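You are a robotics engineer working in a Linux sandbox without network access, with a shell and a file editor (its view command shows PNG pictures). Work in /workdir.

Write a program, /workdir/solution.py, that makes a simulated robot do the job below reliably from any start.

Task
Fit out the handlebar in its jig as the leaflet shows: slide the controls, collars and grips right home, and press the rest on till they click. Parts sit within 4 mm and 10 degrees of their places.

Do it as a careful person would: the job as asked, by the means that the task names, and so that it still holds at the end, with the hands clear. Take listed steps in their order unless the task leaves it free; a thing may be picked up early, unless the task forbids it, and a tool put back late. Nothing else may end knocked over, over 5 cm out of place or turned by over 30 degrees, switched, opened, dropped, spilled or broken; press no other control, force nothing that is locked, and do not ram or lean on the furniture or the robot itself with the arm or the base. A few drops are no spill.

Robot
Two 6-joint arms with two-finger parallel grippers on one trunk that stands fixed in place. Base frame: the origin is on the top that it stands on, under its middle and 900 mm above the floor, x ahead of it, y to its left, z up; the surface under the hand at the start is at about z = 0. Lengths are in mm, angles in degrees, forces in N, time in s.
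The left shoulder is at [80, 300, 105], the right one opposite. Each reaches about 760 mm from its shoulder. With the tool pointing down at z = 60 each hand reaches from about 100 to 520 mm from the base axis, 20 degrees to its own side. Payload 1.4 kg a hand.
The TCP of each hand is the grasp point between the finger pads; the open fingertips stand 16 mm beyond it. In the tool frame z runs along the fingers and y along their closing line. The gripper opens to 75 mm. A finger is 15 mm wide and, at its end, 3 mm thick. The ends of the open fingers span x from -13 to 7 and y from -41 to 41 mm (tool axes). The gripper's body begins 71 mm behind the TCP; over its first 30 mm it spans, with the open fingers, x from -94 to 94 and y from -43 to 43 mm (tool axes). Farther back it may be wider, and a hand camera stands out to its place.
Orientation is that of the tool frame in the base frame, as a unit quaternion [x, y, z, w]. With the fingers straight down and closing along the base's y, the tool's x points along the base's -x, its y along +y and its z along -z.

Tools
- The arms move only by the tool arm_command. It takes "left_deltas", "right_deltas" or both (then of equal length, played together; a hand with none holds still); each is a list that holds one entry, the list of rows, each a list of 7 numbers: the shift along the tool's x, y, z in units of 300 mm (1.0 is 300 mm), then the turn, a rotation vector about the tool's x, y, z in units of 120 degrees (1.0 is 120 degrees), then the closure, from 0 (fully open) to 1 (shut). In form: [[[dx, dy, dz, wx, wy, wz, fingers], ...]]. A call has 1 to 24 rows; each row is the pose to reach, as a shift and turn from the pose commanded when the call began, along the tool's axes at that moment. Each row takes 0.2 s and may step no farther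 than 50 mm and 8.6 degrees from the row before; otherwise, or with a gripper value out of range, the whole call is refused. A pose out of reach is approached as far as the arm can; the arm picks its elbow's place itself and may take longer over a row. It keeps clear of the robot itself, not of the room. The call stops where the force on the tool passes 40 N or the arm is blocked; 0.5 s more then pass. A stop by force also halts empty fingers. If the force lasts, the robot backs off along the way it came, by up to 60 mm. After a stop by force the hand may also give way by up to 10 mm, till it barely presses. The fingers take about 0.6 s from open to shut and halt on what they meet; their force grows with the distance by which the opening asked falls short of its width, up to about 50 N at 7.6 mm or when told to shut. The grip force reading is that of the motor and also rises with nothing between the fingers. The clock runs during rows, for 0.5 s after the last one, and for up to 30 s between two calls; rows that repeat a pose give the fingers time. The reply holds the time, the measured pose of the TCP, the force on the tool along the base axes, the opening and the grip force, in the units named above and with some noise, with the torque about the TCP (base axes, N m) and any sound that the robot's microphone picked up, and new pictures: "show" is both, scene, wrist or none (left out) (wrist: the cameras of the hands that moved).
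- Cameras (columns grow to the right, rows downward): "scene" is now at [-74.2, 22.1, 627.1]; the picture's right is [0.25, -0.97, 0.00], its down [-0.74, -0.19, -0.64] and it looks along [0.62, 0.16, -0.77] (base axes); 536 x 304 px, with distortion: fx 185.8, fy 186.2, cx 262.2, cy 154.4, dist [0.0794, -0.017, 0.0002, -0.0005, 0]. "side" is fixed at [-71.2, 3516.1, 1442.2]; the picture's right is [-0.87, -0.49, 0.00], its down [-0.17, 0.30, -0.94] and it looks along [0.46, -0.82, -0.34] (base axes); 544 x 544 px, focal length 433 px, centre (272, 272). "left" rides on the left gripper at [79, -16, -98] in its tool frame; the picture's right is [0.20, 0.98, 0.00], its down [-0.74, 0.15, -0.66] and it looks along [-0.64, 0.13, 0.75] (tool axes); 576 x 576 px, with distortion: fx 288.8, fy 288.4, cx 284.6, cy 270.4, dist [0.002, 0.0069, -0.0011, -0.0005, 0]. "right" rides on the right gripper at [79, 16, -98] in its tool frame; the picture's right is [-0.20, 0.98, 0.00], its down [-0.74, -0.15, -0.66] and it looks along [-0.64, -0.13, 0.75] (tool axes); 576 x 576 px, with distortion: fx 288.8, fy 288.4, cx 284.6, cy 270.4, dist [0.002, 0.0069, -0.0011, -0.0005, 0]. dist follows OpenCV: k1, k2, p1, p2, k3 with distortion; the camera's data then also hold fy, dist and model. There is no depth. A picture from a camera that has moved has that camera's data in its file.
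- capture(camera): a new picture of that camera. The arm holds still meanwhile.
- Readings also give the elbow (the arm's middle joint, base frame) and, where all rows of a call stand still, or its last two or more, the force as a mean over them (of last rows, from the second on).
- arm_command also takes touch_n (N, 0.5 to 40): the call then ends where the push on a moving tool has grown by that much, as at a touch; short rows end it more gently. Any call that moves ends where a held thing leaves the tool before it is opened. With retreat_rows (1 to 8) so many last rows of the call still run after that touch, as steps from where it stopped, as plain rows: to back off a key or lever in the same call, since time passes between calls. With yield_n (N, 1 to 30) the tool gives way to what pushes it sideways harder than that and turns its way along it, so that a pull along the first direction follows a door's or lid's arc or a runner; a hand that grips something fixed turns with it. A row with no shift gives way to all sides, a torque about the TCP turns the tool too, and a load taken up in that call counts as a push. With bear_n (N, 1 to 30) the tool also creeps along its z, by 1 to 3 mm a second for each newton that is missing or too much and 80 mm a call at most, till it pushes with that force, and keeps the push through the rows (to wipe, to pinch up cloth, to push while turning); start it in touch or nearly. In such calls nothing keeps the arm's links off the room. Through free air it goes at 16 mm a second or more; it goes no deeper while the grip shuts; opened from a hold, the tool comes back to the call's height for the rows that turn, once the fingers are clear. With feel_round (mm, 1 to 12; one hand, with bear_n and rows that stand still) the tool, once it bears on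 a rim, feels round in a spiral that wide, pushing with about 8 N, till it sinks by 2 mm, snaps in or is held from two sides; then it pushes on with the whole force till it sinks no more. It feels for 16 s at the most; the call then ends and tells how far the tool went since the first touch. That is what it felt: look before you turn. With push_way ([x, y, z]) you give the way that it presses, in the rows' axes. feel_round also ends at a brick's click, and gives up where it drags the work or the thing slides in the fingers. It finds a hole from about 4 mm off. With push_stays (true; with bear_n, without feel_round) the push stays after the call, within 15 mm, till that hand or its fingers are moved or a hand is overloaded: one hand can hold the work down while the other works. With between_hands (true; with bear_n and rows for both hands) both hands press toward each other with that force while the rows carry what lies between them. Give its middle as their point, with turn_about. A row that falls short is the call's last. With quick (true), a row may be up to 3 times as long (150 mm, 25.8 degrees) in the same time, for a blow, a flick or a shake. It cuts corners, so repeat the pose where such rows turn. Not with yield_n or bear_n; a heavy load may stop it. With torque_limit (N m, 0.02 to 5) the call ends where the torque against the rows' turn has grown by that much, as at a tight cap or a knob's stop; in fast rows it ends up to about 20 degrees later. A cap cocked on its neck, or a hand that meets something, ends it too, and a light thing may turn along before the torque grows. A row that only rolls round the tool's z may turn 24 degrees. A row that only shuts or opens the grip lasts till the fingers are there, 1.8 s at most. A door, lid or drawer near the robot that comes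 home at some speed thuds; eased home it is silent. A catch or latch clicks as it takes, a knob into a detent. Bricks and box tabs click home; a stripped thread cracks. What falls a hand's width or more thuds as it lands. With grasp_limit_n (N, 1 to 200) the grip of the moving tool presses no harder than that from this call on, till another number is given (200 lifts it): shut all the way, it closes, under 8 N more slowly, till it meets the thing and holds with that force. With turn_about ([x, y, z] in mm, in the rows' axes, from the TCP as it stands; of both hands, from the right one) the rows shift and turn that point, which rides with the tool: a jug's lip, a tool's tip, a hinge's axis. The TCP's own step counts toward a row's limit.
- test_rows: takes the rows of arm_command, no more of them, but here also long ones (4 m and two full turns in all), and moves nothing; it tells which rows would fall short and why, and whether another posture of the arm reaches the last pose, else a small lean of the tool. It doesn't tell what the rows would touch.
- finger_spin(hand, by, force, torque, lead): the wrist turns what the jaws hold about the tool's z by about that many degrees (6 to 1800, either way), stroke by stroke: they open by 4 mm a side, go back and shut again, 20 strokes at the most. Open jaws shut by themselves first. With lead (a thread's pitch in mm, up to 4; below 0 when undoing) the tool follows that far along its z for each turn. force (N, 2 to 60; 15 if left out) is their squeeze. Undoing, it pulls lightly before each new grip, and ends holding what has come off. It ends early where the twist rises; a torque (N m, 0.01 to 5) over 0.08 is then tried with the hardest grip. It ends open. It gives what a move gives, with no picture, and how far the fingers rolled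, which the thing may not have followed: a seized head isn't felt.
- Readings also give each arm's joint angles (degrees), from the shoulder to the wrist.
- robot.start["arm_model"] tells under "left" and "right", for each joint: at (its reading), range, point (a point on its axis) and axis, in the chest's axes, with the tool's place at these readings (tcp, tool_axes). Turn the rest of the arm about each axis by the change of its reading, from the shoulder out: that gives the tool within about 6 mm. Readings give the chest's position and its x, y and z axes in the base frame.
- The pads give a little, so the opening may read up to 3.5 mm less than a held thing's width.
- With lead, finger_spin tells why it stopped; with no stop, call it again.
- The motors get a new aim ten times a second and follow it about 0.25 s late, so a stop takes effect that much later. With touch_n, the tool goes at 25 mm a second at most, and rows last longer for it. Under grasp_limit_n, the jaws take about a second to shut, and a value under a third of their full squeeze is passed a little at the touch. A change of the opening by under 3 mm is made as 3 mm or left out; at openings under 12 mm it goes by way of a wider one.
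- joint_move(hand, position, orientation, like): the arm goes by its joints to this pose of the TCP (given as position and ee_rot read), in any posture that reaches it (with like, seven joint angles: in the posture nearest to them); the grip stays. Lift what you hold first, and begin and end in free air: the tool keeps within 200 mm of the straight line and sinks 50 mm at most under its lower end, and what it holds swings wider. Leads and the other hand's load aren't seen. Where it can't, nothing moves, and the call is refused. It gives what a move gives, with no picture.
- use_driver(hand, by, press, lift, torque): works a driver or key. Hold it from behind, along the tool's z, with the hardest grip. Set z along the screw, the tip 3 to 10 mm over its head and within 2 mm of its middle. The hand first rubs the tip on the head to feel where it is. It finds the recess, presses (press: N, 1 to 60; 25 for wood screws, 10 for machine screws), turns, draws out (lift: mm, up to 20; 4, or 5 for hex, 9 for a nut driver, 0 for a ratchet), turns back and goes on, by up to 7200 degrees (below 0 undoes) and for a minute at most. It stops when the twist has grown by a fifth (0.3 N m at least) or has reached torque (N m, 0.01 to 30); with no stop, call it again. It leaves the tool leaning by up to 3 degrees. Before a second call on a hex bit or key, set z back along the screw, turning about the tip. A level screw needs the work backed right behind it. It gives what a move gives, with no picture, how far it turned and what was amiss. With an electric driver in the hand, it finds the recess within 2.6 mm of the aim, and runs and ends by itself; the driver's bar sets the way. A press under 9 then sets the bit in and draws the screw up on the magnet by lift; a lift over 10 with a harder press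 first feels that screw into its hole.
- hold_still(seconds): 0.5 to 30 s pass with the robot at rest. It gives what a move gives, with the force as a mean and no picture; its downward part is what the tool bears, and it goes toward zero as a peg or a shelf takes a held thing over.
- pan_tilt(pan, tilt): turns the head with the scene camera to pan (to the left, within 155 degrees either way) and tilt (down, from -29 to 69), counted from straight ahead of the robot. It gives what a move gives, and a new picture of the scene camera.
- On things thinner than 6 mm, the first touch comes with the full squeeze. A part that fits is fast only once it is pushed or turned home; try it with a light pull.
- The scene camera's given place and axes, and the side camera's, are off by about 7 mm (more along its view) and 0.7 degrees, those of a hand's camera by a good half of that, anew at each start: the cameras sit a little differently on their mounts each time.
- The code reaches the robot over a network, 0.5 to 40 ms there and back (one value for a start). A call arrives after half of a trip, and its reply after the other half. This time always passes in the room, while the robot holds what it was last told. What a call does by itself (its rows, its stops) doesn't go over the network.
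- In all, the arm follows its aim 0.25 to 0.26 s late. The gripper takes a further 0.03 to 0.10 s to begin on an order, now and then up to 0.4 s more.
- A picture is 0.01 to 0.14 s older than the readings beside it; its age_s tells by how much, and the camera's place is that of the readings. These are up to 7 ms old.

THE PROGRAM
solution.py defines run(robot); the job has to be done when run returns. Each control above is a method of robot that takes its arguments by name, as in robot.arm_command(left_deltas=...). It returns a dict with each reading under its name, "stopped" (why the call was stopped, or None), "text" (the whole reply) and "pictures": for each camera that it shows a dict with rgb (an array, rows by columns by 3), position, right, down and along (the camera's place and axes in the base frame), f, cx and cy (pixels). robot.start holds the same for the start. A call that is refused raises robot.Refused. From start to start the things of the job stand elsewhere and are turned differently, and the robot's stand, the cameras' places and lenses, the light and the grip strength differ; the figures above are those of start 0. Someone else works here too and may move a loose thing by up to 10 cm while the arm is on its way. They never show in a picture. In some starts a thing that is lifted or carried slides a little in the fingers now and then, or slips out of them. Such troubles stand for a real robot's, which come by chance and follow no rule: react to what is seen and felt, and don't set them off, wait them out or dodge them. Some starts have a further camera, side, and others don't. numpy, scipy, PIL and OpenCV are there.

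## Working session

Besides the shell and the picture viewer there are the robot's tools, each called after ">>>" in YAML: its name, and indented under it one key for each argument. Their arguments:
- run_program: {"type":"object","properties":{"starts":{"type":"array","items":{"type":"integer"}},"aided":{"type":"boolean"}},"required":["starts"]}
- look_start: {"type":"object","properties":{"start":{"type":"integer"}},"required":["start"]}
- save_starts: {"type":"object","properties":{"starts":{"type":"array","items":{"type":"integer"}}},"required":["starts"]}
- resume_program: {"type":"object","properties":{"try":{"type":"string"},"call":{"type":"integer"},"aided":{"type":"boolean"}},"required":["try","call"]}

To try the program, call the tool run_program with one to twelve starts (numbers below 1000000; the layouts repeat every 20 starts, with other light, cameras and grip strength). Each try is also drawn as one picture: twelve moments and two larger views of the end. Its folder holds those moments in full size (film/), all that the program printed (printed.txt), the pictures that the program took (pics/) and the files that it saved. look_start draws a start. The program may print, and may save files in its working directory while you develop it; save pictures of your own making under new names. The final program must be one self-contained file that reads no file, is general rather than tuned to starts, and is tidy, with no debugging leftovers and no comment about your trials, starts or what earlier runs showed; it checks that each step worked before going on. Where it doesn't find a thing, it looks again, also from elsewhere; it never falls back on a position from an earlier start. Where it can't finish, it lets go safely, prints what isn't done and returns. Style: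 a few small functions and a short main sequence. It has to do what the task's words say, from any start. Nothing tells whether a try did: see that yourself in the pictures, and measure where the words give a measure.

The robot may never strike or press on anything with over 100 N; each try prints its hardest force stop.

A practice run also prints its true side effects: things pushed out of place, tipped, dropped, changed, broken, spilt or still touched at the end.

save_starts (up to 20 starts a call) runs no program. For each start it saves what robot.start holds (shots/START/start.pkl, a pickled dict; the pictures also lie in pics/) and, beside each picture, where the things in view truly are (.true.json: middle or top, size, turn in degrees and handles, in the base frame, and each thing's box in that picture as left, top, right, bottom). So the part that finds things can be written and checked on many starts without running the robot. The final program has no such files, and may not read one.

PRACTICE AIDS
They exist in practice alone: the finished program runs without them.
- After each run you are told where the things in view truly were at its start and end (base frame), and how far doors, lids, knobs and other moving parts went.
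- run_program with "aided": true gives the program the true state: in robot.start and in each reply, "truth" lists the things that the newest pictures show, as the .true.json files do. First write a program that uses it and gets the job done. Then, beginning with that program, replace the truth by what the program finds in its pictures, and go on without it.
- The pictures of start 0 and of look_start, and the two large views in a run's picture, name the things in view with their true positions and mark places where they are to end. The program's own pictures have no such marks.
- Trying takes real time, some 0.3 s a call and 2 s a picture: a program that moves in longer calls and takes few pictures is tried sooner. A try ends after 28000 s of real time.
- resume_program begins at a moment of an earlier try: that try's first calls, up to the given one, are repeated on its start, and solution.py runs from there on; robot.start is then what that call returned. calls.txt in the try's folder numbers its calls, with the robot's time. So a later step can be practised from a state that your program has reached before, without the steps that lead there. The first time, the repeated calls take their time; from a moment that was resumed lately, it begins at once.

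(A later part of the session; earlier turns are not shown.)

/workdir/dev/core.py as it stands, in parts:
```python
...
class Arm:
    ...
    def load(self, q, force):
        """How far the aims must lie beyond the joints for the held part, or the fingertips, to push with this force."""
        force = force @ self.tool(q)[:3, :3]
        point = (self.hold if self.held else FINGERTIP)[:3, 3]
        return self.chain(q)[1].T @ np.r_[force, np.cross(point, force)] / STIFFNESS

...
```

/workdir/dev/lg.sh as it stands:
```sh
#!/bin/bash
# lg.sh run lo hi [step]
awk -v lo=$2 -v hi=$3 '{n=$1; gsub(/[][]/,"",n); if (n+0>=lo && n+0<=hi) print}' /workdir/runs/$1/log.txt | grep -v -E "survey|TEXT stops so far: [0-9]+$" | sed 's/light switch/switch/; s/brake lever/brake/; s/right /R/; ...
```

```bash
cd /workdir && W=150 dev/lg.sh 010_start1 335 560 | cut -c1-150
```

```text
[335] Rgrip jq 0.71 q 0.53 rel [-0.9 -122.1 4.2 0.6 -0.2 0.1] tcp [-1.8 3.3 7.4] f [1.9 0. 0.8] op 28.9 d [1.9 1.1 -0.2] 70 t 91
[337] Rgrip jq 0.73 q 0.54 rel [-0.3 -111.4 -2.7 0.1 0.1 -0.1] tcp [-1.8 3.2 7.3] f [-0.2 -0.2 0.5] op 28.9 d [1.3 0.4 -0.3] 71 t 90
[339] Rgrip jq 0.73 q 0.51 rel [-0.8 -113.7 -0.5 -0.2 0. 0.7] tcp [-1.8 3.2 7.3] f [-0.8 0.1 -2.2] op 28.9 d [1.8 1.7 0.5] -2 t 90
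[341] Rgrip jq 0.70 q 0.46 rel [0.3 -112.7 -0.2 0. -0. -0.2] tcp [-1.8 3.2 7.3] f [0.1 0.5 -1.6] op 28.9 d [1.7 1.7 0.2] 37 t 90
[341] push on [0 0 0]
[344] Rgrip jq 0.67 q 0.52 rel [1. -108. 1.6 -0.8 -0.7 -0.6] tcp [-1.8 3.1 7.4] f [0.2 -2.9 0.7] op 28.9 d [1. 1. 0.4] -20 t 90
[346] Rgrip jq 0.74 q 0.54 rel [-1.6 -110.9 0.3 0.3 -0.5 1.2] tcp [-1.8 3.1 7.3] f [1.2 2. 0.6] op 28.9 d [0.6 1.9 0.7] 51 t 91
[348] Rgrip jq 0.72 q 0.52 rel [0.9 -107.8 -4.4 2.6 -3.6 1.1] tcp [-0.2 8.7 12.1] f [-1.7 -0.5 -2.2] op 28.9 d [-0.9 -4.2 4.4] 150 t 90
[350] Rgrip jq 0.70 q 0.49 rel [0.2 -113.1 0.9 0.4 -0. -0.1] tcp [-0.2 8.7 12.1] f [-2. 0.7 -2.6] op 28.9 d [-1.2 -4.9 5.1] -155 t 88
[352] Rgrip jq 0.62 q 0.52 rel [2. -111.7 -1. 0.1 0.6 -0.7] tcp [0.4 9.7 13.2] f [-1.2 -1.3 -1.2] op 28.9 d [-2. -6.3 6. ] -151 t 88
[354] Rgrip jq 0.70 q 0.52 rel [1.6 -113. -1.4 -0.2 -0.7 0.3] tcp [0.3 10.1 13.7] f [3.1 0.3 -0.4] op 28.9 d [-1.6 -7. 6.4] -145 t 87
[354] push on [0 0 0]
[357] Rgrip jq 0.73 q 0.49 rel [0.6 -99.7 1.3 0.6 -0.3 0. ] tcp [0.3 10.1 13.7] f [0.1 -2. -1.2] op 28.9 d [-1.6 -7.3 6.7] -154 t 88
[357] slide 2
[359] Rgrip jq 0.69 q 0.47 rel [-0.3 -99.1 2.6 -2.5 -0.7 -1.3] tcp [0.3 10.1 13.7] f [-2. -7.7 0.4] op 28.9 d [-1.7 -6.9 7.4] -127 t 85
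[359] slide 4
[362] Rgrip jq 0.66 q 0.46 rel [-0.7 -98.2 2. -2.9 -0.5 -0.6] tcp [0.3 10.1 13.7] f [-0.1 -6. 0.6] op 28.9 d [-2.3 -7.8 8. ] -124 t 84
[362] slide 6
[365] Rgrip jq 0.73 q 0.40 rel [0.9 -84.8 2.9 0.3 -0.7 -0.2] tcp [0.3 10.1 13.7] f [0.7 -7.2 -0.4] op 32.3 d [-1.9 -10.2 8.1] -99 t 79
[365] slide 6
[368] Rgrip jq 0.59 q 0.47 rel [-1.1 -78.9 -2.5 -9.3 -0.5 -1.9] tcp [0.3 10.1 13.7] f [1.2 -12.5 -1.4] op 32.3 d [-1.9 -12.1 9.5] -92 t 85
[368] slide 8
[372] Rgrip jq 0.64 q 0.38 rel [-0.4 -17.7 -2.3 3.3 0.2 1.1] tcp [0.3 10.1 13.7] f [-0.4 -3.9 -7.3] op 32.3 d [0.4 -16.3 6.3] -163 t 89
[372] slide 8
[375] Rgrip jq 0.64 q 0.65 rel [-0.5 14.2 2.2 1.9 0.2 0.9] tcp [-1. 11.5 8.7] f [-1.1 -3.1 -7. ] op 32.3 d [0.5 -13.2 0.8] -162 t 89
[379] Rgrip jq 0.43 q 0.72 rel [-0.2 17. -1.1 2.1 -2.6 0.3] tcp [-1.5 14.4 11.5] f [1. -0.3 -0.4] op 42.2 d [0.2 -17. 0.1] 180 t 90
[381] Rgrip jq 0.52 q 0.59 rel [-0. 17.8 -1.3 1.9 -3.1 0.1] tcp [-2. 18.7 56.3] f [-0.2 -0.9 -1.6] op 42.2 d [0. -17.8 0.3] 180 t 90
[384] Lgrip jq 0.75 q 0.89 rel [132.7 136.4 -64.6 0. -0. -0.1] tcp [0.3 8.4 40.5] f [-3. -0.2 -0.9] op 44.5 d [-0.7 0.6 -0.4] 180 t 90
[386] Lgrip jq 0.71 q 0.92 rel [131.7 135.7 -65.1 0.1 -0. 0. ] tcp [-0.7 6.7 24.1] f [-1.1 0.9 0.8] op 44.5 d [0.3 1.3 0.1] 180 t 90
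[388] Lgrip jq 0.86 q 0.92 rel [131.6 135.5 -65.1 0.2 -0. -0. ] tcp [1.3 4.9 7.7] f [-0.9 0.3 1.8] op 44.5 d [0.4 1.5 0.1] 180 t 90
[390] Lgrip jq 0.81 q 0.90 rel [131.9 136.1 -64.9 0.1 -0.1 0. ] tcp [0.7 4.5 7.9] f [-2.7 -0.4 -0.1] op 44.5 d [0.1 0.9 -0.1] 180 t 90
[392] Lgrip jq 0.78 q 0.59 rel [130. 136.4 -65.4 0.7 -0.5 0.3] tcp [1.6 4. 8.4] f [-2.8 -1.1 -0.5] op 28.9 d [2. -0.4 -0.6] 6 t 90
[394] Lgrip jq 0.70 q 0.49 rel [127.5 135.7 -43.9 0.4 1.3 0.3] tcp [1.6 4. 8.4] f [-0.2 0.9 -2.1] op 28.9 d [1.5 0.3 -0.1] 13 t 90
[396] Lgrip jq 0.60 q 0.52 rel [-0.4 117.8 -0.7 0.1 -0.4 -0.8] tcp [-0.2 7.2 12.4] f [2.1 0.3 0.7] op 28.9 d [-0.6 2.2 2.7] 77 t 91
[398] Lgrip jq 0.63 q 0.55 rel [1.3 110.5 -2.1 -2.4 0.8 -0.8] tcp [-1.3 10.7 14.2] f [-0.5 2.3 -1.3] op 28.9 d [-2.3 7.5 4.1] 57 t 91
[400] Lgrip jq 0.65 q 0.54 rel [2.3 112.1 0.5 -0.6 1.3 0.2] tcp [-1.9 11.3 14.6] f [1.2 2.8 1.2] op 28.9 d [-2.3 7.9 5.5] -118 t 89
[402] Lgrip jq 0.67 q 0.56 rel [-0.5 112.5 0.7 -0.1 -0.5 -0.1] tcp [-1.7 11.3 14.4] f [2.3 1. 0.7] op 28.9 d [-2.5 7.5 5.3] -137 t 88
[404] Lgrip jq 0.67 q 0.55 rel [-0.8 112.4 0.3 -0.2 -0.8 0.1] tcp [-1.5 11.2 14.3] f [-1.9 0. -1.9] op 28.9 d [-2.2 8.6 4.7] -131 t 88
[406] Lgrip jq 0.69 q 0.55 rel [-0.1 111.3 0.5 -0.3 1.3 -0.1] tcp [-1.9 11.7 14.8] f [-1.7 0.5 -3. ] op 28.9 d [-1.9 8.7 5.5] -111 t 88
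[406] push on [0 0 0]
[409] Lgrip jq 0.62 q 0.58 rel [-1.3 99.8 0.1 -0.3 1.5 0.2] tcp [-2.3 11.3 14.6] f [-0.7 1.4 -0.7] op 28.9 d [-1.7 8.2 5.9] -138 t 88
[409] slide 2
[411] Lgrip jq 0.64 q 0.56 rel [-2.6 98.5 1.5 2.1 1.7 2. ] tcp [-2.4 11.3 14.3] f [0.9 9.7 3.3] op 28.9 d [0.6 8.5 6.5] -126 t 85
[411] slide 4
[414] Lgrip jq 0.67 q 0.52 rel [-0.4 98.2 1.6 4.3 -0.2 0.9] tcp [-2.6 10.2 14.2] f [-0.8 6.4 0.3] op 28.9 d [0.4 8.8 7.4] -131 t 84
[414] slide 6
[417] Lgrip jq 0.54 q 0.81 rel [-2.3 80.9 3.4 0.6 -1.6 0.6] tcp [-0.5 2.5 8.3] f [0. 1.4 -2.6] op 32.3 d [2.3 1.1 0.6] -173 t 89
[417] slide 6
[420] Lgrip jq 0.64 q 0.75 rel [-0.2 23.7 0.7 -0.4 -0.1 -0.9] tcp [-0.2 2.5 7.5] f [-0.2 0.1 -2.3] op 32.3 d [1.2 0.3 0.3] 174 t 90
[420] slide 6
[423] Lgrip jq 0.73 q 0.84 rel [-0.4 -0.2 0.6 -0.3 -0.1 -0.1] tcp [-0.3 2.2 7.5] f [0.9 6.7 0.3] op 32.3 d [0.4 0.2 0.4] -176 t 90
[427] Lgrip jq 0.62 q 0.95 rel [-0. -0.1 -0.2 -0.3 -0.5 -0. ] tcp [-0.3 2. 9.1] f [-0.9 -0.4 -0.8] op 42.2 d [0. 0.1 -0.8] 180 t 90
[429] Lgrip jq 0.69 q 0.94 rel [0.1 -0.5 -0.8 -0.1 0. -0. ] tcp [-1.9 10.7 50.7] f [-0.9 -2.4 -1. ] op 42.2 d [-0.1 0.5 -0.2] 180 t 90
[432] Rend cap jq 0.76 q 0.72 rel [-9.9 -110.4 -66.1 0.1 -0. -0.2] tcp [-1.3 10.4 42.5] f [-0.3 -0.8 1. ] op 42.2 d [-0.1 -0.7 0.1] 2 t 90
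[434] Rend cap jq 0.78 q 0.68 rel [-10.2 -110.3 -65.9 0.2 -0. -0.6] tcp [-1.7 9. 25.6] f [-0.5 -0.8 1.6] op 42.2 d [0.2 -0.7 -0.1] 2 t 90
[436] Rend cap jq 0.73 q 0.68 rel [-9.9 -111.3 -65.4 0.2 0. -0.8] tcp [-0.8 7.9 11.1] f [0.3 0.1 2.4] op 42.2 d [-0.1 0.3 -0.6] 2 t 90
[438] Rend cap jq 0.72 q 0.60 rel [-9.4 -111.4 -65.4 0.4 0.1 -0.9] tcp [0.3 7.6 11.2] f [0.6 0.2 3.1] op 30.8 d [-0.6 0.4 -0.6] 7 t 90
[440] Rend cap jq 0.72 q 0.71 rel [-11. -111.2 -34.3 0.6 0.2 -0.6] tcp [-0.1 6.5 10.9] f [-0.2 0.5 -1.5] op 30.8 d [0. 1.2 -0.7] 114 t 90
[442] Rend cap jq 0.60 q 0.70 rel [0.8 -23.9 -1.9 -0. -0.3 0.1] tcp [-0.2 6.7 10.9] f [-1.6 -0.8 -1.1] op 30.8 d [0.2 0.9 -0.1] 179 t 90
[444] Rend cap jq 0.65 q 0.73 rel [-0.5 -12.5 -0.3 0.7 -0.2 -0. ] tcp [-0.3 6. 10.6] f [-1.7 -1.9 -0.4] op 30.8 d [0.5 1.5 -0.7] -175 t 90
[447] Rend cap jq 0.68 q 0.73 rel [1.8 -7.6 0.7 -1.8 -1.3 0. ] tcp [-0.5 6.1 10.7] f [1. -3.6 0.2] op 30.8 d [1.2 1.5 0.3] -91 t 88
[449] Lend cap jq 0.79 q 0.85 rel [-8.5 74.4 -65.3 0.2 -0. -0.2] tcp [1.6 4.2 44.9] f [-0.2 0.1 1.5] op 42.2 d [-1.5 1.6 -0.7] 180 t 90
[451] Lend cap jq 1.00 q 0.84 rel [-8.6 74.3 -64.7 0.2 -0. -0. ] tcp [1.2 3.4 26.9] f [-0.2 0.9 1. ] op 42.2 d [-1.4 1.7 -1.3] 179 t 90
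[453] Lend cap jq 0.00 q 0.81 rel [-9.4 75.4 -64.7 0.1 -0. 0. ] tcp [1. 1.6 10.7] f [-1.3 0.7 0.9] op 42.2 d [-0.6 0.6 -1.3] 180 t 90
[455] Lend cap jq 0.00 q 0.80 rel [-9.5 75.6 -64.3 0.1 -0. 0.4] tcp [-1.2 1.5 12.1] f [0.1 -1.2 -2.2] op 42.2 d [-0.5 0.4 -1.7] 180 t 90
[457] Lend cap jq 0.00 q 0.79 rel [-8.7 75.8 -64.3 -0.1 -0. 0.2] tcp [1.1 2.4 12.9] f [1. -1. -1.7] op 42.2 d [-1.3 0.3 -1.7] 180 t 90
[460] Lend cap jq 0.00 q 0.78 rel [-9.8 76.6 -64.3 0.2 0.1 0.5] tcp [0.1 2.4 12.9] f [0.5 -0.5 1.3] op 30.8 d [-0.2 0.4 -1.7] 172 t 90
[462] Lend cap jq 0.76 q 0.82 rel [-11.1 75.3 -35.5 -0.3 0.6 -0.7] tcp [-0.1 3.2 13.5] f [0.1 -1.2 -1.7] op 30.8 d [-0.9 1.8 -1.5] 127 t 90
[464] Lend cap jq 0.62 q 0.86 rel [-0.6 29.1 -0.9 0.4 0.7 0.8] tcp [-0.1 3. 13.3] f [-0.1 1.2 -2.8] op 30.8 d [-0.4 0.9 -0.1] -161 t 90
[466] Lend cap jq 0.50 q 0.85 rel [1.9 11.7 0.2 -0.2 -0.6 0.5] tcp [0. 2.8 13.2] f [2.4 1.7 2.2] op 30.8 d [0.1 1.4 -0.2] 180 t 90
[468] Lend cap jq 0.48 q 0.82 rel [-2.4 12.2 -0.3 -0.1 0.6 -0.1] tcp [0.1 2.5 12.9] f [-2.1 1.1 -2.1] op 30.8 d [0.4 -0.2 0.3] -174 t 90
[470] Lend cap jq 0.56 q 0.82 rel [2. 10.8 0.6 -0.2 -0.6 -0.3] tcp [0.2 2.5 12.9] f [-1.3 1.3 -1.7] op 30.8 d [0. 0.2 -0.6] -180 t 90
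[472] Lend cap jq 0.28 q 0.82 rel [-0.9 11.8 0.6 -0.4 -0.1 0. ] tcp [0.2 2.2 12.6] f [-1.1 0.3 -2. ] op 30.8 d [0.9 0.3 -0.6] -177 t 90
[474] Lend cap jq 0.69 q 0.80 rel [3.7 10.5 0.2 0.2 -0.8 -0.3] tcp [0.3 2.3 12.8] f [-1.6 1.3 -1.6] op 30.8 d [-1.7 0.5 -0.2] -163 t 90
[477] Lend cap jq 0.68 q 0.88 rel [4.1 7.1 0.7 1.6 -0.8 -0.6] tcp [0.1 2.5 13. ] f [-0.1 4.2 -0.1] op 30.8 d [-1.1 0.9 0.3] -134 t 88
[477] squeeze 6
[479] Lend cap jq 0.35 q 0.84 rel [3.7 5.3 1.8 1.4 -1. -0.5] tcp [0. 2.8 13.2] f [3.9 9. 1.5] op 30.8 d [-1.7 2.7 0.2] -140 t 88
[480] Rend cap jq 0.73 q 0.70 rel [-0.1 -1.2 -0.2 -0.3 -0.3 -0.4] tcp [-0.4 6. 10.7] f [-0.6 -9.1 0.9] op 30.8 d [1.1 1.1 0.2] -140 t 89
[480] squeeze 10
[482] Lend cap jq 0.52 q 0.86 rel [2.5 4.9 0.8 1.3 -0.8 -0.3] tcp [0.1 2.7 13.1] f [1.8 13.2 2.1] op 30.8 d [-1.5 3.1 1.2] -136 t 88
[483] Rend cap jq 0.76 q 0.73 rel [0.5 -1.2 -0.1 -0.4 -0.6 -0.1] tcp [-0.5 5.9 10.7] f [-1.3 -9.1 -1.1] op 30.8 d [1.5 1.2 0.1] -134 t 89
[483] squeeze 14
[485] TEXT heard: snap
[485] Lend cap jq 0.42 q 0.86 rel [1. -2.6 0.9 0.1 -0.6 -0.3] tcp [0.2 2.5 12.6] f [-1.8 13.7 -1. ] op 30.8 d [-2. 2.6 0.1] -134 t 89
[486] Rend cap jq 0.72 q 0.71 rel [-1.1 -1.3 -0.2 -0.1 0.3 0.1] tcp [-0.5 5.6 10.5] f [-1.2 -12.9 -3. ] op 30.8 d [1.1 1.3 0.2] -145 t 89
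[486] squeeze 18
[488] Lend cap jq 0.63 q 0.84 rel [0.7 -2.6 -0.1 -0.7 -0.6 -0.8] tcp [0.2 2.4 12.7] f [-0.4 13.7 -2.1] op 30.8 d [-1.7 2.6 1.1] -167 t 90
[489] Rend cap jq 0.69 q 0.76 rel [-1.6 -1.1 0.3 0.1 0.9 -0.2] tcp [-0.5 5.5 10.5] f [-1. -18.8 -2.2] op 30.8 d [1.6 1.1 -0.3] -149 t 89
[489] squeeze 22
[491] Lend cap jq 0.33 q 0.81 rel [1.7 -3.4 0.1 -1. -0.6 -0.3] tcp [0.2 2.3 12.7] f [-1.3 20. -4. ] op 30.8 d [-2.7 3.4 0.9] -167 t 90
[492] Rend cap jq 0.73 q 0.76 rel [-2.8 -1.1 0. 0.2 1.2 -0.4] tcp [-0.5 5.4 10.5] f [3.8 -21.6 -0.3] op 30.8 d [2.8 1.1 -0. ] -150 t 89
[492] squeeze 26
[493] TEXT heard: snap
[494] Lend cap jq 0.37 q 0.86 rel [1.9 -4. 0.2 -1.4 -0.9 -0.5] tcp [0.4 1.8 12.3] f [-1. 23.9 -3.8] op 30.8 d [-1.9 4. 0.8] -168 t 90
[495] Rend cap jq 0.65 q 0.70 rel [-2.9 0.2 -0.5 0.8 1.1 -0.4] tcp [-0.4 5.4 10.7] f [4. -25.8 -0.3] op 30.8 d [1.9 0.8 0.5] -172 t 90
[495] squeeze 30
[496] TEXT stops so far: 1 | stopped in row 6 (Lhand): the arm was blocked (hand on something outside); the commanded pose is now the measured one
[497] Lend cap jq 0.64 q 0.83 rel [0.8 0.5 1. -0.4 -0.7 -0.6] tcp [0.4 1.8 12.3] f [-0.1 3.4 -1.5] op 30.8 d [-0.8 -0.5 0. ] -163 t 90
[498] Rend cap jq 0.66 q 0.71 rel [-2.4 -1.3 -0.1 0.9 1.3 -0.9] tcp [-0.4 5.2 10.7] f [1. -0.5 -0.6] op 30.8 d [1.4 2.2 0.1] 180 t 90
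[500] Lend cap jq 0.60 q 0.84 rel [-1. 0.3 0.6 -0. -0.2 -0.1] tcp [0.3 1.9 12.6] f [-0.5 3.4 -1.9] op 30.8 d [0. -0.3 0.4] -151 t 90
[501] Rend cap jq 0.79 q 0.72 rel [-0.7 -0.6 -0.3 0.6 0.3 0.1] tcp [-0.5 5.2 10.9] f [-2.4 -3.9 -2.9] op 30.8 d [1.7 1.6 -0.7] 175 t 90
[505] Rend cap jq 0.68 q 0.81 rel [-0.7 -0.3 -0.4 0.6 0.2 0.3] tcp [-0. 4.8 11.7] f [0.3 0. -0.2] op 40.7 d [1.7 1.3 -0.6] 173 t 90
[507] Rend cap jq 0.68 q 0.77 rel [0.3 0.1 -0.5 1.4 0.3 0.2] tcp [1.9 9.3 55.7] f [-0.6 0.7 -1.1] op 40.7 d [0.7 0.9 -0.5] 171 t 90
[511] Lend cap jq 0.71 q 0.85 rel [-1. -0.1 0.2 -0.6 -0.1 -0.2] tcp [-0.1 0.3 13.3] f [-0.5 0. -0.1] op 40.7 d [-1. 0.1 -0.2] 179 t 90
[513] Lend cap jq 0.66 q 0.88 rel [-0.9 0.2 0.7 -0.6 -0.1 0.2] tcp [-0.6 -1.5 56.8] f [-2.1 -1.4 -2.8] op 40.7 d [-1.1 -0.1 -0.7] 179 t 90
[514] cpu 41.252608873
```

```bash
cd /workdir && python - <<'E'
import pickle
for run in ('010_start1',):
    d=pickle.load(open(f'runs/{run}/rec.pkl','rb'))['rec']
    for name in ('hand brake lever','brass bell','thumb throttle','light switch'):
        last=None; print(name)
        for i,(n,k,r) in enumerate(d):
            for t in r.get('truth') or []:
                if t['name']==name:
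                    v=(tuple(t['centre']),t['yaw'],t['tilt'])
                    if v!=last and i>(222 if 'brake' in name else 176): print('  ',i+1,round(r['time']),*v,end=';')
                    last=v; tt=t
        print()
    print(tt)
E
cat runs/010_start1/printed.txt | tail -5; ls runs/010_start1/film; ls start0 start0/*
```

```text
hand brake lever
   224 421 (266.0, 202.0, 91.0) -88.0 3;   226 424 (265.0, 202.0, 87.0) -88.0 8;   253 468 (265.0, 202.0, 86.0) -88.0 8;   254 470 (266.0, 202.0, 86.0) -88.0 8;   255 471 (266.0, 202.0, 86.0) -89.0 8;   256 473 (266.0, 202.0, 86.0) -89.0 9;   258 477 (267.0, 202.0, 85.0) -89.0 9;   260 482 (267.0, 202.0, 85.0) -90.0 9;   261 485 (267.0, 202.0, 85.0) -90.0 10;   263 490 (268.0, 202.0, 85.0) -90.0 10;   269 503 (267.0, 202.0, 85.0) -90.0 10;   270 505 (268.0, 202.0, 85.0) -90.0 10;   272 510 (267.0, 202.0, 85.0) -90.0 10;   275 516 (268.0, 202.0, 85.0) -90.0 10;   276 518 (267.0, 202.0, 85.0) -90.0 10;   278 523 (268.0, 202.0, 86.0) -90.0 10;   280 527 (268.0, 202.0, 87.0) -90.0 10;   291 547 (266.0, 202.0, 87.0) -89.0 10;   306 573 (267.0, 202.0, 87.0) -90.0 10;   308 578 (267.0, 201.0, 87.0) -90.0 9;   312 587 (268.0, 201.0, 87.0) -90.0 9;   331 623 (268.0, 201.0, 87.0) -90.0 10;   343 644 (268.0, 201.0, 86.0) -90.0 10;   345 647 (268.0, 201.0, 87.0) -90.0 10;   356 665 (268.0, 201.0, 86.0) -90.0 10;   358 668 (268.0, 201.0, 87.0) -90.0 10;   361 675 (268.0, 201.0, 86.0) -90.0 10;   363 680 (268.0, 202.0, 85.0) -90.0 10;   378 715 (268.0, 201.0, 87.0) -90.0 10;   410 767 (269.0, 201.0, 87.0) -91.0 10;   415 779 (267.0, 201.0, 89.0) -90.0 10;   416 781 (267.0, 201.0, 88.0) -90.0 10;   418 786 (268.0, 201.0, 87.0) -90.0 10;   421 794 (267.0, 201.0, 87.0) -90.0 10;   445 838 (268.0, 201.0, 87.0) -90.0 10;   447 841 (268.0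, 201.0, 86.0) -90.0 10;   448 845 (267.0, 202.0, 85.0) -90.0 10;   475 884 (267.0, 202.0, 86.0) -90.0 10;   478 890 (267.0, 201.0, 86.0) -90.0 10;   481 894 (266.0, 201.0, 86.0) -90.0 10;   482 894 (266.0, 202.0, 86.0) -89.0 10;   485 898 (267.0, 201.0, 87.0) -90.0 10;   496 914 (268.0, 201.0, 87.0) -90.0 10;   497 915 (267.0, 201.0, 87.0) -90.0 10;   501 920 (266.0, 201.0, 87.0) -90.0 10;   506 930 (267.0, 201.0, 87.0) -90.0 10;   508 934 (266.0, 201.0, 87.0) -90.0 10;
brass bell
   206 380 (246.0, 135.0, 98.0) -90.0 0;   210 388 (247.0, 135.0, 98.0) -91.0 0;   212 393 (246.0, 135.0, 98.0) -91.0 1;   215 401 (245.0, 135.0, 98.0) -90.0 1;   218 407 (245.0, 135.0, 99.0) -90.0 1;   221 414 (246.0, 134.0, 99.0) -90.0 1;   224 421 (245.0, 135.0, 98.0) -90.0 0;   225 423 (245.0, 135.0, 98.0) -89.0 0;   253 468 (246.0, 136.0, 98.0) -89.0 0;   256 473 (246.0, 136.0, 97.0) -89.0 1;   260 482 (246.0, 136.0, 97.0) -90.0 1;   276 518 (246.0, 137.0, 97.0) -90.0 1;   278 523 (246.0, 136.0, 98.0) -90.0 0;   291 547 (245.0, 136.0, 98.0) -89.0 0;   306 573 (246.0, 136.0, 98.0) -89.0 0;   308 578 (246.0, 135.0, 98.0) -90.0 0;   342 642 (246.0, 136.0, 98.0) -90.0 0;   363 680 (246.0, 136.0, 97.0) -90.0 1;   366 686 (246.0, 137.0, 97.0) -90.0 1;   378 715 (246.0, 136.0, 98.0) -90.0 0;   410 767 (247.0, 136.0, 98.0) -91.0 0;   415 779 (246.0, 135.0, 99.0) -90.0 1;   418 786 (246.0, 135.0, 98.0) -90.0 0;   445 838 (246.0, 136.0, 98.0) -90.0 0;   448 845 (246.0, 136.0, 97.0) -90.0 1;   475 884 (246.0, 136.0, 97.0) -90.0 0;   477 887 (246.0, 136.0, 98.0) -90.0 0;   478 890 (245.0, 136.0, 98.0) -90.0 0;   481 894 (245.0, 136.0, 98.0) -89.0 0;   485 898 (246.0, 136.0, 98.0) -90.0 0;   499 918 (246.0, 135.0, 98.0) -90.0 0;   502 923 (246.0, 136.0, 98.0) -90.0 0;   504 926 (246.0, 135.0, 98.0) -90.0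 0;   510 937 (246.0, 136.0, 98.0) -90.0 0;
thumb throttle
   178 333 (239.0, -12.0, 89.0) -91.0 2;   205 378 (239.0, -12.0, 89.0) -90.0 2;   206 380 (239.0, -13.0, 88.0) -90.0 2;   208 384 (239.0, -13.0, 89.0) -90.0 1;   210 388 (239.0, -13.0, 89.0) -91.0 1;   215 401 (240.0, -13.0, 89.0) -90.0 1;   218 407 (240.0, -13.0, 88.0) -90.0 1;   225 423 (240.0, -13.0, 88.0) -89.0 1;   226 424 (240.0, -13.0, 89.0) -89.0 1;   253 468 (240.0, -13.0, 89.0) -90.0 1;   256 473 (240.0, -12.0, 90.0) -90.0 1;   258 477 (239.0, -12.0, 90.0) -90.0 1;   260 482 (240.0, -12.0, 90.0) -90.0 1;   261 485 (240.0, -12.0, 90.0) -91.0 1;   263 490 (240.0, -12.0, 89.0) -91.0 3;   264 492 (240.0, -12.0, 90.0) -91.0 3;   266 496 (240.0, -12.0, 90.0) -90.0 3;   270 505 (240.0, -12.0, 90.0) -91.0 3;   278 523 (240.0, -13.0, 88.0) -91.0 3;   279 526 (240.0, -13.0, 88.0) -91.0 2;   280 527 (239.0, -13.0, 88.0) -92.0 3;   291 547 (241.0, -13.0, 89.0) -91.0 2;   304 569 (241.0, -13.0, 88.0) -91.0 2;   306 573 (240.0, -13.0, 89.0) -91.0 2;   307 574 (240.0, -13.0, 88.0) -91.0 2;   308 578 (240.0, -13.0, 89.0) -91.0 2;   311 585 (240.0, -13.0, 88.0) -91.0 2;   312 587 (240.0, -13.0, 88.0) -91.0 1;   317 598 (240.0, -13.0, 89.0) -91.0 1;   342 642 (240.0, -13.0, 89.0) -92.0 1;   355 662 (240.0, -13.0, 89.0) -91.0 1;   360 673 (240.0, -13.0, 89.0) -92.0 1;   362 676 (240.0, -13.0, 89.0) -91.0 1;   363 680 (240.0, -12.0, 90.0) -91.0 1;   370 698 (240.0, -11.0, 90.0) -91.0 1;   376 711 (240.0, -12.0, 90.0) -91.0 1;   378 715 (240.0, -12.0, 89.0) -91.0 1;   407 762 (239.0, -12.0, 89.0) -91.0 1;   410 767 (239.0, -12.0, 89.0) -92.0 1;   415 779 (240.0, -13.0, 88.0) -91.0 1;   418 786 (239.0, -13.0, 88.0) -91.0 1;   421 794 (240.0, -13.0, 88.0) -91.0 1;   426 805 (240.0, -13.0, 89.0) -91.0 1;   445 838 (239.0, -12.0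, 89.0) -91.0 1;   448 845 (240.0, -12.0, 90.0) -91.0 1;   475 884 (240.0, -12.0, 89.0) -90.0 1;   478 890 (240.0, -13.0, 89.0) -90.0 0;   482 894 (241.0, -13.0, 89.0) -90.0 0;   483 896 (241.0, -12.0, 89.0) -90.0 0;   485 898 (240.0, -12.0, 88.0) -90.0 0;   486 900 (240.0, -13.0, 88.0) -90.0 0;   487 902 (240.0, -12.0, 88.0) -91.0 0;   493 910 (239.0, -12.0, 88.0) -91.0 0;   499 918 (240.0, -13.0, 88.0) -90.0 0;   510 937 (240.0, -12.0, 89.0) -90.0 0;
light switch
   205 378 (245.0, 6.0, 91.0) -90.0 1;   206 380 (245.0, 5.0, 90.0) -90.0 1;   210 388 (245.0, 5.0, 90.0) -91.0 1;   215 401 (245.0, 5.0, 90.0) -90.0 1;   221 414 (245.0, 5.0, 89.0) -90.0 1;   224 421 (246.0, 5.0, 90.0) -90.0 1;   225 423 (246.0, 5.0, 90.0) -89.0 1;   253 468 (246.0, 5.0, 91.0) -90.0 1;   256 473 (245.0, 6.0, 91.0) -90.0 1;   261 485 (245.0, 6.0, 91.0) -91.0 1;   266 496 (245.0, 6.0, 91.0) -90.0 1;   270 505 (245.0, 6.0, 91.0) -91.0 1;   278 523 (245.0, 5.0, 90.0) -91.0 1;   291 547 (246.0, 5.0, 90.0) -90.0 0;   306 573 (246.0, 5.0, 90.0) -91.0 0;   314 591 (245.0, 5.0, 90.0) -91.0 0;   361 675 (245.0, 6.0, 90.0) -91.0 0;   363 680 (245.0, 6.0, 91.0) -91.0 1;   378 715 (245.0, 6.0, 90.0) -91.0 1;   410 767 (244.0, 6.0, 90.0) -92.0 1;   415 779 (245.0, 5.0, 89.0) -91.0 1;   418 786 (245.0, 5.0, 90.0) -91.0 1;   421 794 (245.0, 5.0, 90.0) -91.0 0;   422 797 (245.0, 5.0, 90.0) -91.0 1;   424 802 (245.0, 5.0, 90.0) -91.0 0;   445 838 (245.0, 6.0, 90.0) -91.0 0;   448 845 (245.0, 6.0, 91.0) -91.0 1;   475 884 (245.0, 6.0, 91.0) -90.0 1;   478 890 (245.0, 5.0, 90.0) -90.0 0;   479 890 (246.0, 5.0, 90.0) -90.0 0;   481 894 (246.0, 6.0, 90.0) -90.0 0;   485 898 (245.0, 5.0, 90.0) -90.0 0;   487 902 (245.0, 6.0, 90.0) -90.0 0;   491 907 (245.0, 6.0, 90.0) -91.0 0;   499 918 (245.0, 5.0, 90.0) -90.0 0;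   500 918 (246.0, 5.0, 90.0) -90.0 0;   510 937 (246.0, 6.0, 90.0) -90.0 0;
{'name': 'light switch', 'centre': [246.0, 6.0, 90.0], 'size': [18.0, 41.0, 45.0], 'yaw': -90.0, 'tilt': 0, 'foot_top_z': [68.0, 113.0]}
00_0s.png
01_40s.png
02_75s.png
03_118s.png
04_164s.png
05_235s.png
06_294s.png
07_407s.png
08_569s.png
09_704s.png
10_823s.png
11_945s.png
start0:
pics

start0/pics:
000_left.json
000_left.png
000_right.json
000_right.png
000_scene.json
000_scene.png
000_side.json
000_side.png
```

```bash
cd /workdir && python - <<'E'
import pickle,numpy as np
for run in ('010_start2','010_start3'):
    d=pickle.load(open(f'runs/{run}/rec.pkl','rb'))['rec']
    for name in ('display cover','speed display'):
        last=None; print(run,name)
        for i,(n,k,r) in enumerate(d):
            for t in r.get('truth') or []:
                if t['name']==name:
                    v=(tuple(int(x) for x in np.subtract(t['centre'],(256,70,106))),int(t['yaw']+90),t['tilt'])
                    if v!=last and abs(v[0][1])<5 and v[0][2]<15: print(i+1,*v,end='; ')
                    last=v; tt=t
        print(); print(tt)
E
W=140 dev/lg.sh 010_start2 100 175 | grep -v "^\[[0-9]*\] TEXT" | head -50
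```

```text
010_start2 display cover
46 (-1, 1, 14) 0 0; 50 (-1, 1, 14) 1 0; 54 (0, 0, 14) 1 0; 56 (0, 0, 14) 1 1; 58 (0, -2, 13) 0 1; 71 (1, -2, 14) 0 0; 72 (1, -1, 14) 0 0; 73 (1, -1, 14) 1 1; 74 (1, -1, 14) 1 0; 76 (0, -2, 14) 1 0; 78 (1, -1, 14) 1 0; 80 (1, -1, 13) 0 1; 84 (1, -1, 14) 0 0; 89 (-1, 1, 14) 0 0; 92 (-1, 2, 14) 0 0; 95 (-1, 0, 13) 0 1; 110 (-1, -4, 14) 0 0; 117 (1, -1, 14) 1 0; 119 (0, -1, 14) 1 0; 120 (1, -1, 14) 1 0; 132 (-1, -1, 14) 1 0; 139 (-1, -1, 13) 1 1; 145 (-1, -1, 14) 1 1; 148 (-1, -2, 13) 1 7; 152 (-2, -2, 13) 1 7; 177 (-1, -2, 13) 0 6; 183 (-2, -2, 13) 0 6; 185 (-2, -3, 13) 0 6; 189 (-2, -3, 13) -1 6; 190 (-3, -4, 13) -1 7; 195 (-3, -4, 14) -1 7; 215 (-4, -4, 13) -1 6; 
{'name': 'display cover', 'centre': [251.0, 62.0, 119.0], 'size': [54.0, 64.0, 17.0], 'yaw': -95.0, 'tilt': 6, 'foot_top_z': [106.0, 132.0]}
010_start2 speed display

{'name': 'speed display', 'centre': [378.0, 158.0, 19.0], 'size': [40.0, 50.0, 14.0], 'yaw': -90.0, 'tilt': 0, 'foot_top_z': [12.0, 26.0]}
010_start3 display cover
178 (0, -1, 13) 1 1; 180 (-3, -2, 14) 1 0; 191 (-1, -2, 14) 1 0; 193 (0, -2, 13) 0 0; 196 (0, -1, 13) 0 1; 202 (0, -1, 13) 0 0; 204 (0, -1, 14) 1 0; 205 (0, -1, 14) 1 1; 207 (0, 0, 14) 1 1; 213 (1, 4, 14) 0 0; 214 (1, 4, 14) 0 1; 215 (0, 4, 14) 0 1; 222 (-3, -2, 14) 1 1; 224 (-3, -1, 14) 1 0; 226 (-2, -1, 14) 1 0; 230 (0, -2, 13) 1 0; 237 (1, 0, 14) 0 0; 241 (1, 0, 14) 0 1; 250 (-1, -2, 14) 1 0; 252 (-2, -2, 14) 1 0; 253 (-1, -2, 14) 1 0; 257 (-1, -2, 14) 0 0; 259 (-1, -2, 13) 0 0; 263 (-1, -2, 14) 0 0; 266 (-2, -3, 13) 1 7; 270 (-2, -4, 13) 1 7; 299 (-1, -4, 13) 1 6; 332 (-1, -4, 13) 0 7; 333 (-1, -4, 13) 0 6; 341 (-2, -4, 13) 0 7; 345 (-1, -4, 13) 0 6; 350 (-3, -4, 13) 0 7; 352 (-2, -4, 13) 0 6; 357 (-3, -4, 13) 0 7; 361 (-2, -4, 13) 0 6; 389 (-2,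 -4, 13) 0 6; 399 (-3, -4, 13) 0 7; 428 (-4, -4, 13) 0 7; 430 (-4, -4, 13) 0 6; 440 (-3, -4, 13) 0 6; 442 (-3, -3, 13) 0 6; 445 (-4, -4, 13) 0 6; 451 (-3, -4, 13) 0 6; 453 (-4, -4, 13) 1 6; 455 (-3, -4, 13) 0 6; 466 (-3, -3, 13) 0 6; 467 (-3, -3, 13) 0 5; 468 (-4, -3, 13) 0 6; 469 (-5, -4, 13) 1 7; 486 (-5, -4, 13) 0 7; 488 (-4, -4, 13) 0 6; 490 (-3, -4, 13) 0 6; 492 (-5, -4, 13) 0 7; 498 (-4, -4, 13) 0 6; 503 (-3, -4, 13) 0 6; 510 (-3, -3, 13) 0 6; 512 (-3, -3, 13) 0 5; 516 (-3, -3, 14) 0 5; 517 (-5, -4, 13) 1 6; 521 (-5, -4, 13) 0 6; 527 (-3, -4, 13) 0 6; 529 (-5, -4, 13) 1 6; 530 (-4, -4, 13) 1 6; 532 (-5, -4, 13) 1 6; 542 (-4, -4, 13) 0 6; 547 (-3, -3, 13) 0 6; 549 (-3, -3, 13) 0 5; 556 (-4, -3, 13) 0 5; 558 (-5, -4, 13) 1 6; 
{'name': 'display cover', 'centre': [251.0, 66.0, 119.0], 'size': [54.0, 64.0, 17.0], 'yaw': -89.0, 'tilt': 6, 'foot_top_z': [106.0, 132.0]}
010_start3 speed display
45 (-1, 2, 12) 1 1; 47 (-2, 2, 13) 0 1; 58 (-3, 3, 12) 0 0; 60 (-3, 3, 12) 1 1; 67 (-3, 3, 12) 1 0; 71 (-3, 3, 12) 1 1; 72 (-2, 3, 12) 1 1; 74 (-2, 3, 12) 0 1; 76 (-1, 2, 13) 0 1; 80 (0, 2, 13) 1 1; 82 (0, 1, 9) 0 2; 83 (0, 0, 9) 0 2; 84 (0, 0, 8) 0 1; 87 (0, 0, 9) 0 1; 89 (0, -1, 8) 0 1; 91 (0, 0, 8) 0 1; 93 (0, 0, 8) 1 1; 95 (0, -1, 8) 1 2; 96 (0, -1, 9) 0 2; 98 (0, 0, 9) -1 1; 100 (0, 0, 8) 0 0; 102 (0, 0, 9) 1 2; 105 (0, 0, 8) 1 2; 107 (-1, 0, 9) 1 1; 108 (-1, 0, 9) 1 2; 109 (0, 0, 8) 1 1; 113 (0, 0, 9) 0 2; 116 (-1, 1, 12) 0 1; 118 (0, 2, 12) 0 1; 120 (-1, 1, 13) 0 1; 122 (-1, 1, 13) 1 0; 124 (-1, 3, 12) 1 1; 125 (-1, 2, 12) 1 1; 126 (-1, 3, 13) 0 1; 127 (-1, 2, 13) 0 1; 129 (-2, 4, 13) 0 1; 130 (-2, 4, 14) 0 1; 137 (-1, -1, 14) 0 1; 138 (-1, 0, 14) 0 1; 139 (0, 0, 9) 0 1; 141 (0, 0, 9) 0 2; 144 (-1, 0, 9) 0 1; 148 (0, 0, 8) 0 1; 150 (-1, 0, 8) 0 1; 152 (-1, 0, 9) 0 2; 153 (0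, 0, 9) 0 1; 155 (0, 0, 8) 0 0; 172 (0, 0, 8) -1 0; 174 (0, 0, 8) 0 0; 197 (0, 0, 8) 0 1; 198 (0, 1, 8) 0 1; 205 (0, 0, 8) 0 1; 207 (0, 1, 8) 0 1; 213 (0, 0, 8) 0 0; 217 (-1, 0, 8) 0 0; 220 (0, 0, 8) 0 0; 230 (0, 1, 8) 0 0; 235 (0, 0, 8) 0 0; 250 (0, 1, 8) 0 0; 270 (0, 0, 8) 0 0; 299 (1, 0, 8) 0 1; 306 (1, -1, 9) 0 1; 324 (1, -1, 12) 0 1; 327 (1, -1, 9) 0 1; 331 (1, -1, 8) 0 1; 335 (1, -1, 9) 0 1; 341 (0, 0, 8) 0 0; 345 (1, 0, 8) 0 1; 350 (-1, 0, 8) 0 0; 352 (1, 0, 8) 0 1; 357 (-1, 0, 8) 0 0; 361 (0, 0, 8) 0 1; 362 (1, 0, 8) 0 1; 374 (1, -1, 9) 0 1; 378 (0, -1, 9) 0 1; 380 (1, -1, 9) 0 1; 384 (0, -1, 9) 0 1; 386 (1, -1, 9) 0 1; 389 (1, 0, 8) 0 1; 397 (0, 0, 8) 0 1; 399 (-1, 0, 8) 0 0; 401 (0, 0, 8) 0 0; 430 (-1, 0, 8) 0 0; 440 (1, 0, 8) 0 1; 442 (1, 0, 9) 0 1; 443 (1, 1, 9) 0 1; 445 (-1, 0, 8) 0 0; 449 (0, 0, 8) 0 0; 451 (0, 0, 8) 0 1; 453 (-1, 0, 8) 0 0; 455 (0, 0, 8) 0 1; 464 (1, 0, 8) 0 1; 466 (1, 1, 8) 0 1; 467 (1, 1, 9) 0 1; 468 (0, 1, 9) 0 1; 469 (-1, 0, 9) 0 1; 472 (-1, -1, 9) 0 1; 473 (-2, -1, 9) 0 1; 479 (-1, -1, 9) 0 1; 481 (-2, -1, 9) 0 1; 484 (-1, -1, 9) 0 1; 486 (-1, -1, 8) 0 0; 488 (-1, 0, 8) 0 0; 490 (0, 0, 8) 0 1; 492 (-1, -1, 8) 0 0; 493 (-2, -1, 9) 0 1; 498 (0, 0, 8) 0 0; 503 (0, 0, 8) 0 1; 508 (1, 0, 8) 0 1; 511 (1, 1, 9) 0 1; 517 (-1, 0, 8) 0 0; 521 (-1, -1, 8) 0 0; 527 (0, 0, 8) 0 1; 529 (-1, 0, 8) 1 0; 530 (0, 0, 8) 1 0; 532 (-1, 0, 8) 1 0; 542 (0, 0, 8) 0 1; 547 (0, 0, 9) 0 1; 549 (0, 1, 9) 0 1; 553 (1, 1, 9) 0 1; 555 (0, 1, 9) 0 1; 558 (-1, 0, 8) 0 0; 
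{'name': 'speed display', 'centre': [255.0, 70.0, 114.0], 'size': [40.0, 50.0, 14.0], 'yaw': -90.0, 'tilt': 0, 'foot_top_z': [107.0, 121.0]}
[101] cover jq 0.67 q 0.78 rel [-2.4 1. 6.8 -0. -0.2 0.2] tcp [-4.8 -0.1 22.2] f [-2.1 -3.8 -2.3] op 53.3 d [-0.5 0. -0.1] -89 t 0
[103] cover jq 0.68 q 0.80 rel [-1.3 -0.5 9.7 -0.2 -0. 0.3] tcp [-4.7 -0.1 22.1] f [-1.4 -0.5 -1. ] op 53.3 d [0.3 -0.5 0. ] -89 t 0
[105] cover jq 0.71 q 0.81 rel [-0.5 0.5 7.1 0.1 -0.1 0.2] tcp [-4.8 -0.1 22.2] f [0.7 2.9 1.3] op 53.3 d [-0.5 -0.5 -0.3] -89 t 0
[107] cover jq 0.70 q 0.81 rel [-0.2 -0.4 6.8 0.1 0.3 0.1] tcp [-4.7 -0.1 22.2] f [-0.7 -2.3 -2.4] op 53.3 d [0.2 -0.6 -0.1] -90 t 0
[109] cover jq 0.69 q 0.81 rel [-0.5 -1.2 7. -0. 0.3 -0.1] tcp [-4.7 -0.1 22.1] f [-0.6 -2.3 -1.9] op 53.3 d [-0.5 -0.8 -0.3] -90 t 0
[109] set down [0 -1 0]
[111] cover jq 0.70 q 0.77 rel [-1.8 -4.2 5.5 -0.2 0.5 -0.3] tcp [-4.6 -0. 22.1] f [0.3 3.2 9.4] op 53.3 d [0.7 0.2 0.2] -90 t 0
[111] shake
[114] cover jq 0.68 q 0.77 rel [-1.7 -4.1 5.5 -0.3 0.5 -0.4] tcp [-4.6 -0. 22.1] f [-1.4 -0.3 5.4] op 53.3 d [0.6 0. 0.3] -90 t 0
[116] cover jq 0.69 q 0.82 rel [0.7 -0. 9.6 -0.1 -0. 0. ] tcp [-4.8 -0.1 22.3] f [-2.6 -4.7 -2.8] op 53.3 d [0.3 0. 0.2] -89 t 0
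[116] set down [1 0 0]
[118] cover jq 0.67 q 0.78 rel [0.6 -0.8 5.3 -0.2 0.1 0.2] tcp [-4.8 -0.1 22.1] f [-0.4 2.9 7.6] op 53.3 d [0.4 -0.3 0.4] -89 t 0
[118] shake
[121] cover jq 0.68 q 0.78 rel [0.4 -0.8 5.4 -0.1 0.1 0.2] tcp [-4.8 -0.1 22.1] f [-1.5 -0.6 4.2] op 53.3 d [0.6 -0.2 0.4] -89 t 0
[123] cover jq 0.70 q 0.79 rel [-0. -1. 7.5 -0.1 0.2 -0.1] tcp [-4.7 -0.1 22.1] f [-1.3 -4.4 -1.7] op 53.3 d [0. 0. 0.2] -90 t 0
[125] cover jq 0.63 q 0.80 rel [1.4 -0.1 9.4 0.1 -0.3 -0.6] tcp [-4.8 -0.1 22.2] f [-1.6 -3.3 -2.6] op 53.3 d [0.6 0.1 0.3] -90 t 1
[127] cover jq 0.70 q 0.80 rel [0.8 -1.1 7.5 -0.2 -0.1 -0.3] tcp [-4.7 -0.1 22.1] f [0.7 1. 0.8] op 53.3 d [0.2 0.1 0.2] -90 t 0
[129] cover jq 0.67 q 0.81 rel [0.8 0.5 11.4 0.2 -0.1 -0.2] tcp [-4.7 -0.1 22.2] f [-0.3 -3.8 -2.4] op 53.3 d [0.2 -0.5 -0.7] -90 t 1
[131] cover jq 0.68 q 0.79 rel [-0.8 -1.2 6.9 -0.4 0.1 -0. ] tcp [-4.7 -0.1 22.2] f [1.2 1.1 1.2] op 53.3 d [-0.2 0.1 -0.1] -89 t 0
[131] set down [-1 0 0]
[133] cover jq 0.70 q 0.78 rel [-1.1 -1.4 5.4 -0. 0.2 0. ] tcp [-4.7 -0. 22.1] f [1.9 2. 8.9] op 53.3 d [0.1 0.4 0.3] -89 t 0
[133] shake
[136] cover jq 0.68 q 0.76 rel [-0.9 -1.1 5.3 0. -0.2 0.2] tcp [-4.8 -0.1 22.2] f [-0.5 -1.7 4.8] op 53.3 d [-0.1 0.1 0.5] -89 t 0
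[136] press 8
[138] cover jq 0.67 q 0.78 rel [-0.8 -1.1 5.2 0.1 -0.1 0.2] tcp [-4.8 -0.1 22.2] f [0.3 -1.6 13.7] op 53.3 d [-0.2 0.1 0.6] -89 t 0
[138] press 14
[140] cover jq 0.68 q 0.77 rel [-0.8 -1.2 5.2 0.3 -0. 0.3] tcp [-4.9 -0.1 22.2] f [-0.6 -2.5 19.7] op 53.3 d [-0.2 0.2 -0.5] -89 t 1
[140] press 20
[142] cover jq 0.68 q 0.77 rel [-0.7 -1.2 5.1 0.3 -0.1 0.3] tcp [-4.9 -0.1 22.2] f [-0.2 -0.9 24.4] op 53.3 d [-0.3 0.2 -0.4] -89 t 1
[142] press 27
[144] cover jq 0.68 q 0.77 rel [-0.8 -1.2 5.2 0.3 -0.1 0.2] tcp [-4.9 -0.1 22.2] f [-1. -0.4 32.9] op 53.3 d [-0.2 0.2 -0.5] -89 t 1
[144] NO CLICK
[149] cover jq 0.65 q 0.81 rel [-0.9 -1.4 5.3 4.4 -4.1 -0.1] tcp [-3.9 1.6 18.7] f [0.1 -1.2 0.8] op 63.2 d [0.5 0.1 -0.5] -89 t 7
[151] cover jq 0.78 q 0.87 rel [-1.1 -1.4 5.6 4.6 -4.4 0.3] tcp [-8. 4. 61.6] f [-1.9 -4.7 -3.2] op 63.2 d [0.8 0.1 -0.8] -89 t 7
[154] key jq 0.00 q 0.95 rel [149.8 -244.9 -94. 0. -0. 30. ] tcp [-4.7 -1.9 51.7] f [1.3 1.1 1.3] op 26.3 d [0.2 0.9 0.6] -90 t 0
[156] key jq 0.00 q 0.00 rel [149.8 -244.9 -94. 0. -0. 30. ] tcp [-6.6 -3.3 39. ] f [0.6 -0.7 1.1] op 26.3 d [0.2 0.9 0.6] -90 t 0
[156] SETBACK the key is not where it was
[161] lamp jq 0.76 q 0.91 rel [61.8 195.7 -78.1 -0. -0.4 0.9] tcp [-2.5 5. 42.5] f [-3.9 1.2 -1.8] op 43.9 d [1. 1.2 1.2] -90 t 0
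[163] lamp jq 0.72 q 0.83 rel [61.5 195.3 -78.7 -0.1 -0.4 0.6] tcp [1.3 2.7 27.2] f [0.2 0.6 0.9] op 43.9 d [1.3 1.7 1.7] -90 t 0
[165] lamp jq 0.80 q 0.84 rel [61.3 195.3 -78.9 -0.2 -0.3 0.9] tcp [-0.5 2.2 10.1] f [0.6 0.6 0.3] op 43.9 d [1.5 1.7 2. ] -90 t 0
[167] lamp jq 0.74 q 0.86 rel [61.3 195.3 -78.9 -1.9 -0.4 0.8] tcp [-0.4 1.9 10.2] f [-0.7 0. 4.4] op 32.4 d [0.5 1.7 2.1] -90 t 0
[169] lamp jq 0.77 q 0.76 rel [58.6 196.4 -56.3 -1.1 1.7 -0.2] tcp [-0.3 1.7 10.1] f [-0.6 -0.4 -2.1] op 32.4 d [0.2 0.6 0.4] -90 t 1
[172] lamp jq 0.61 q 0.85 rel [-3. -2. 28.7 -1.7 -0.4 -0.1] tcp [-0.3 1.6 10.2] f [-3.2 2.5 -2.6] op 32.2 d [0.8 0. 0.5] -90 t 1
[174] lamp jq 0.59 q 0.83 rel [0.2 -1.5 10.4 -0.6 -0.5 0.3] tcp [-0.3 1.7 10.3] f [-0.1 -1.4 0.8] op 32.2 d [0.6 0.5 0.7] -90 t 2
```

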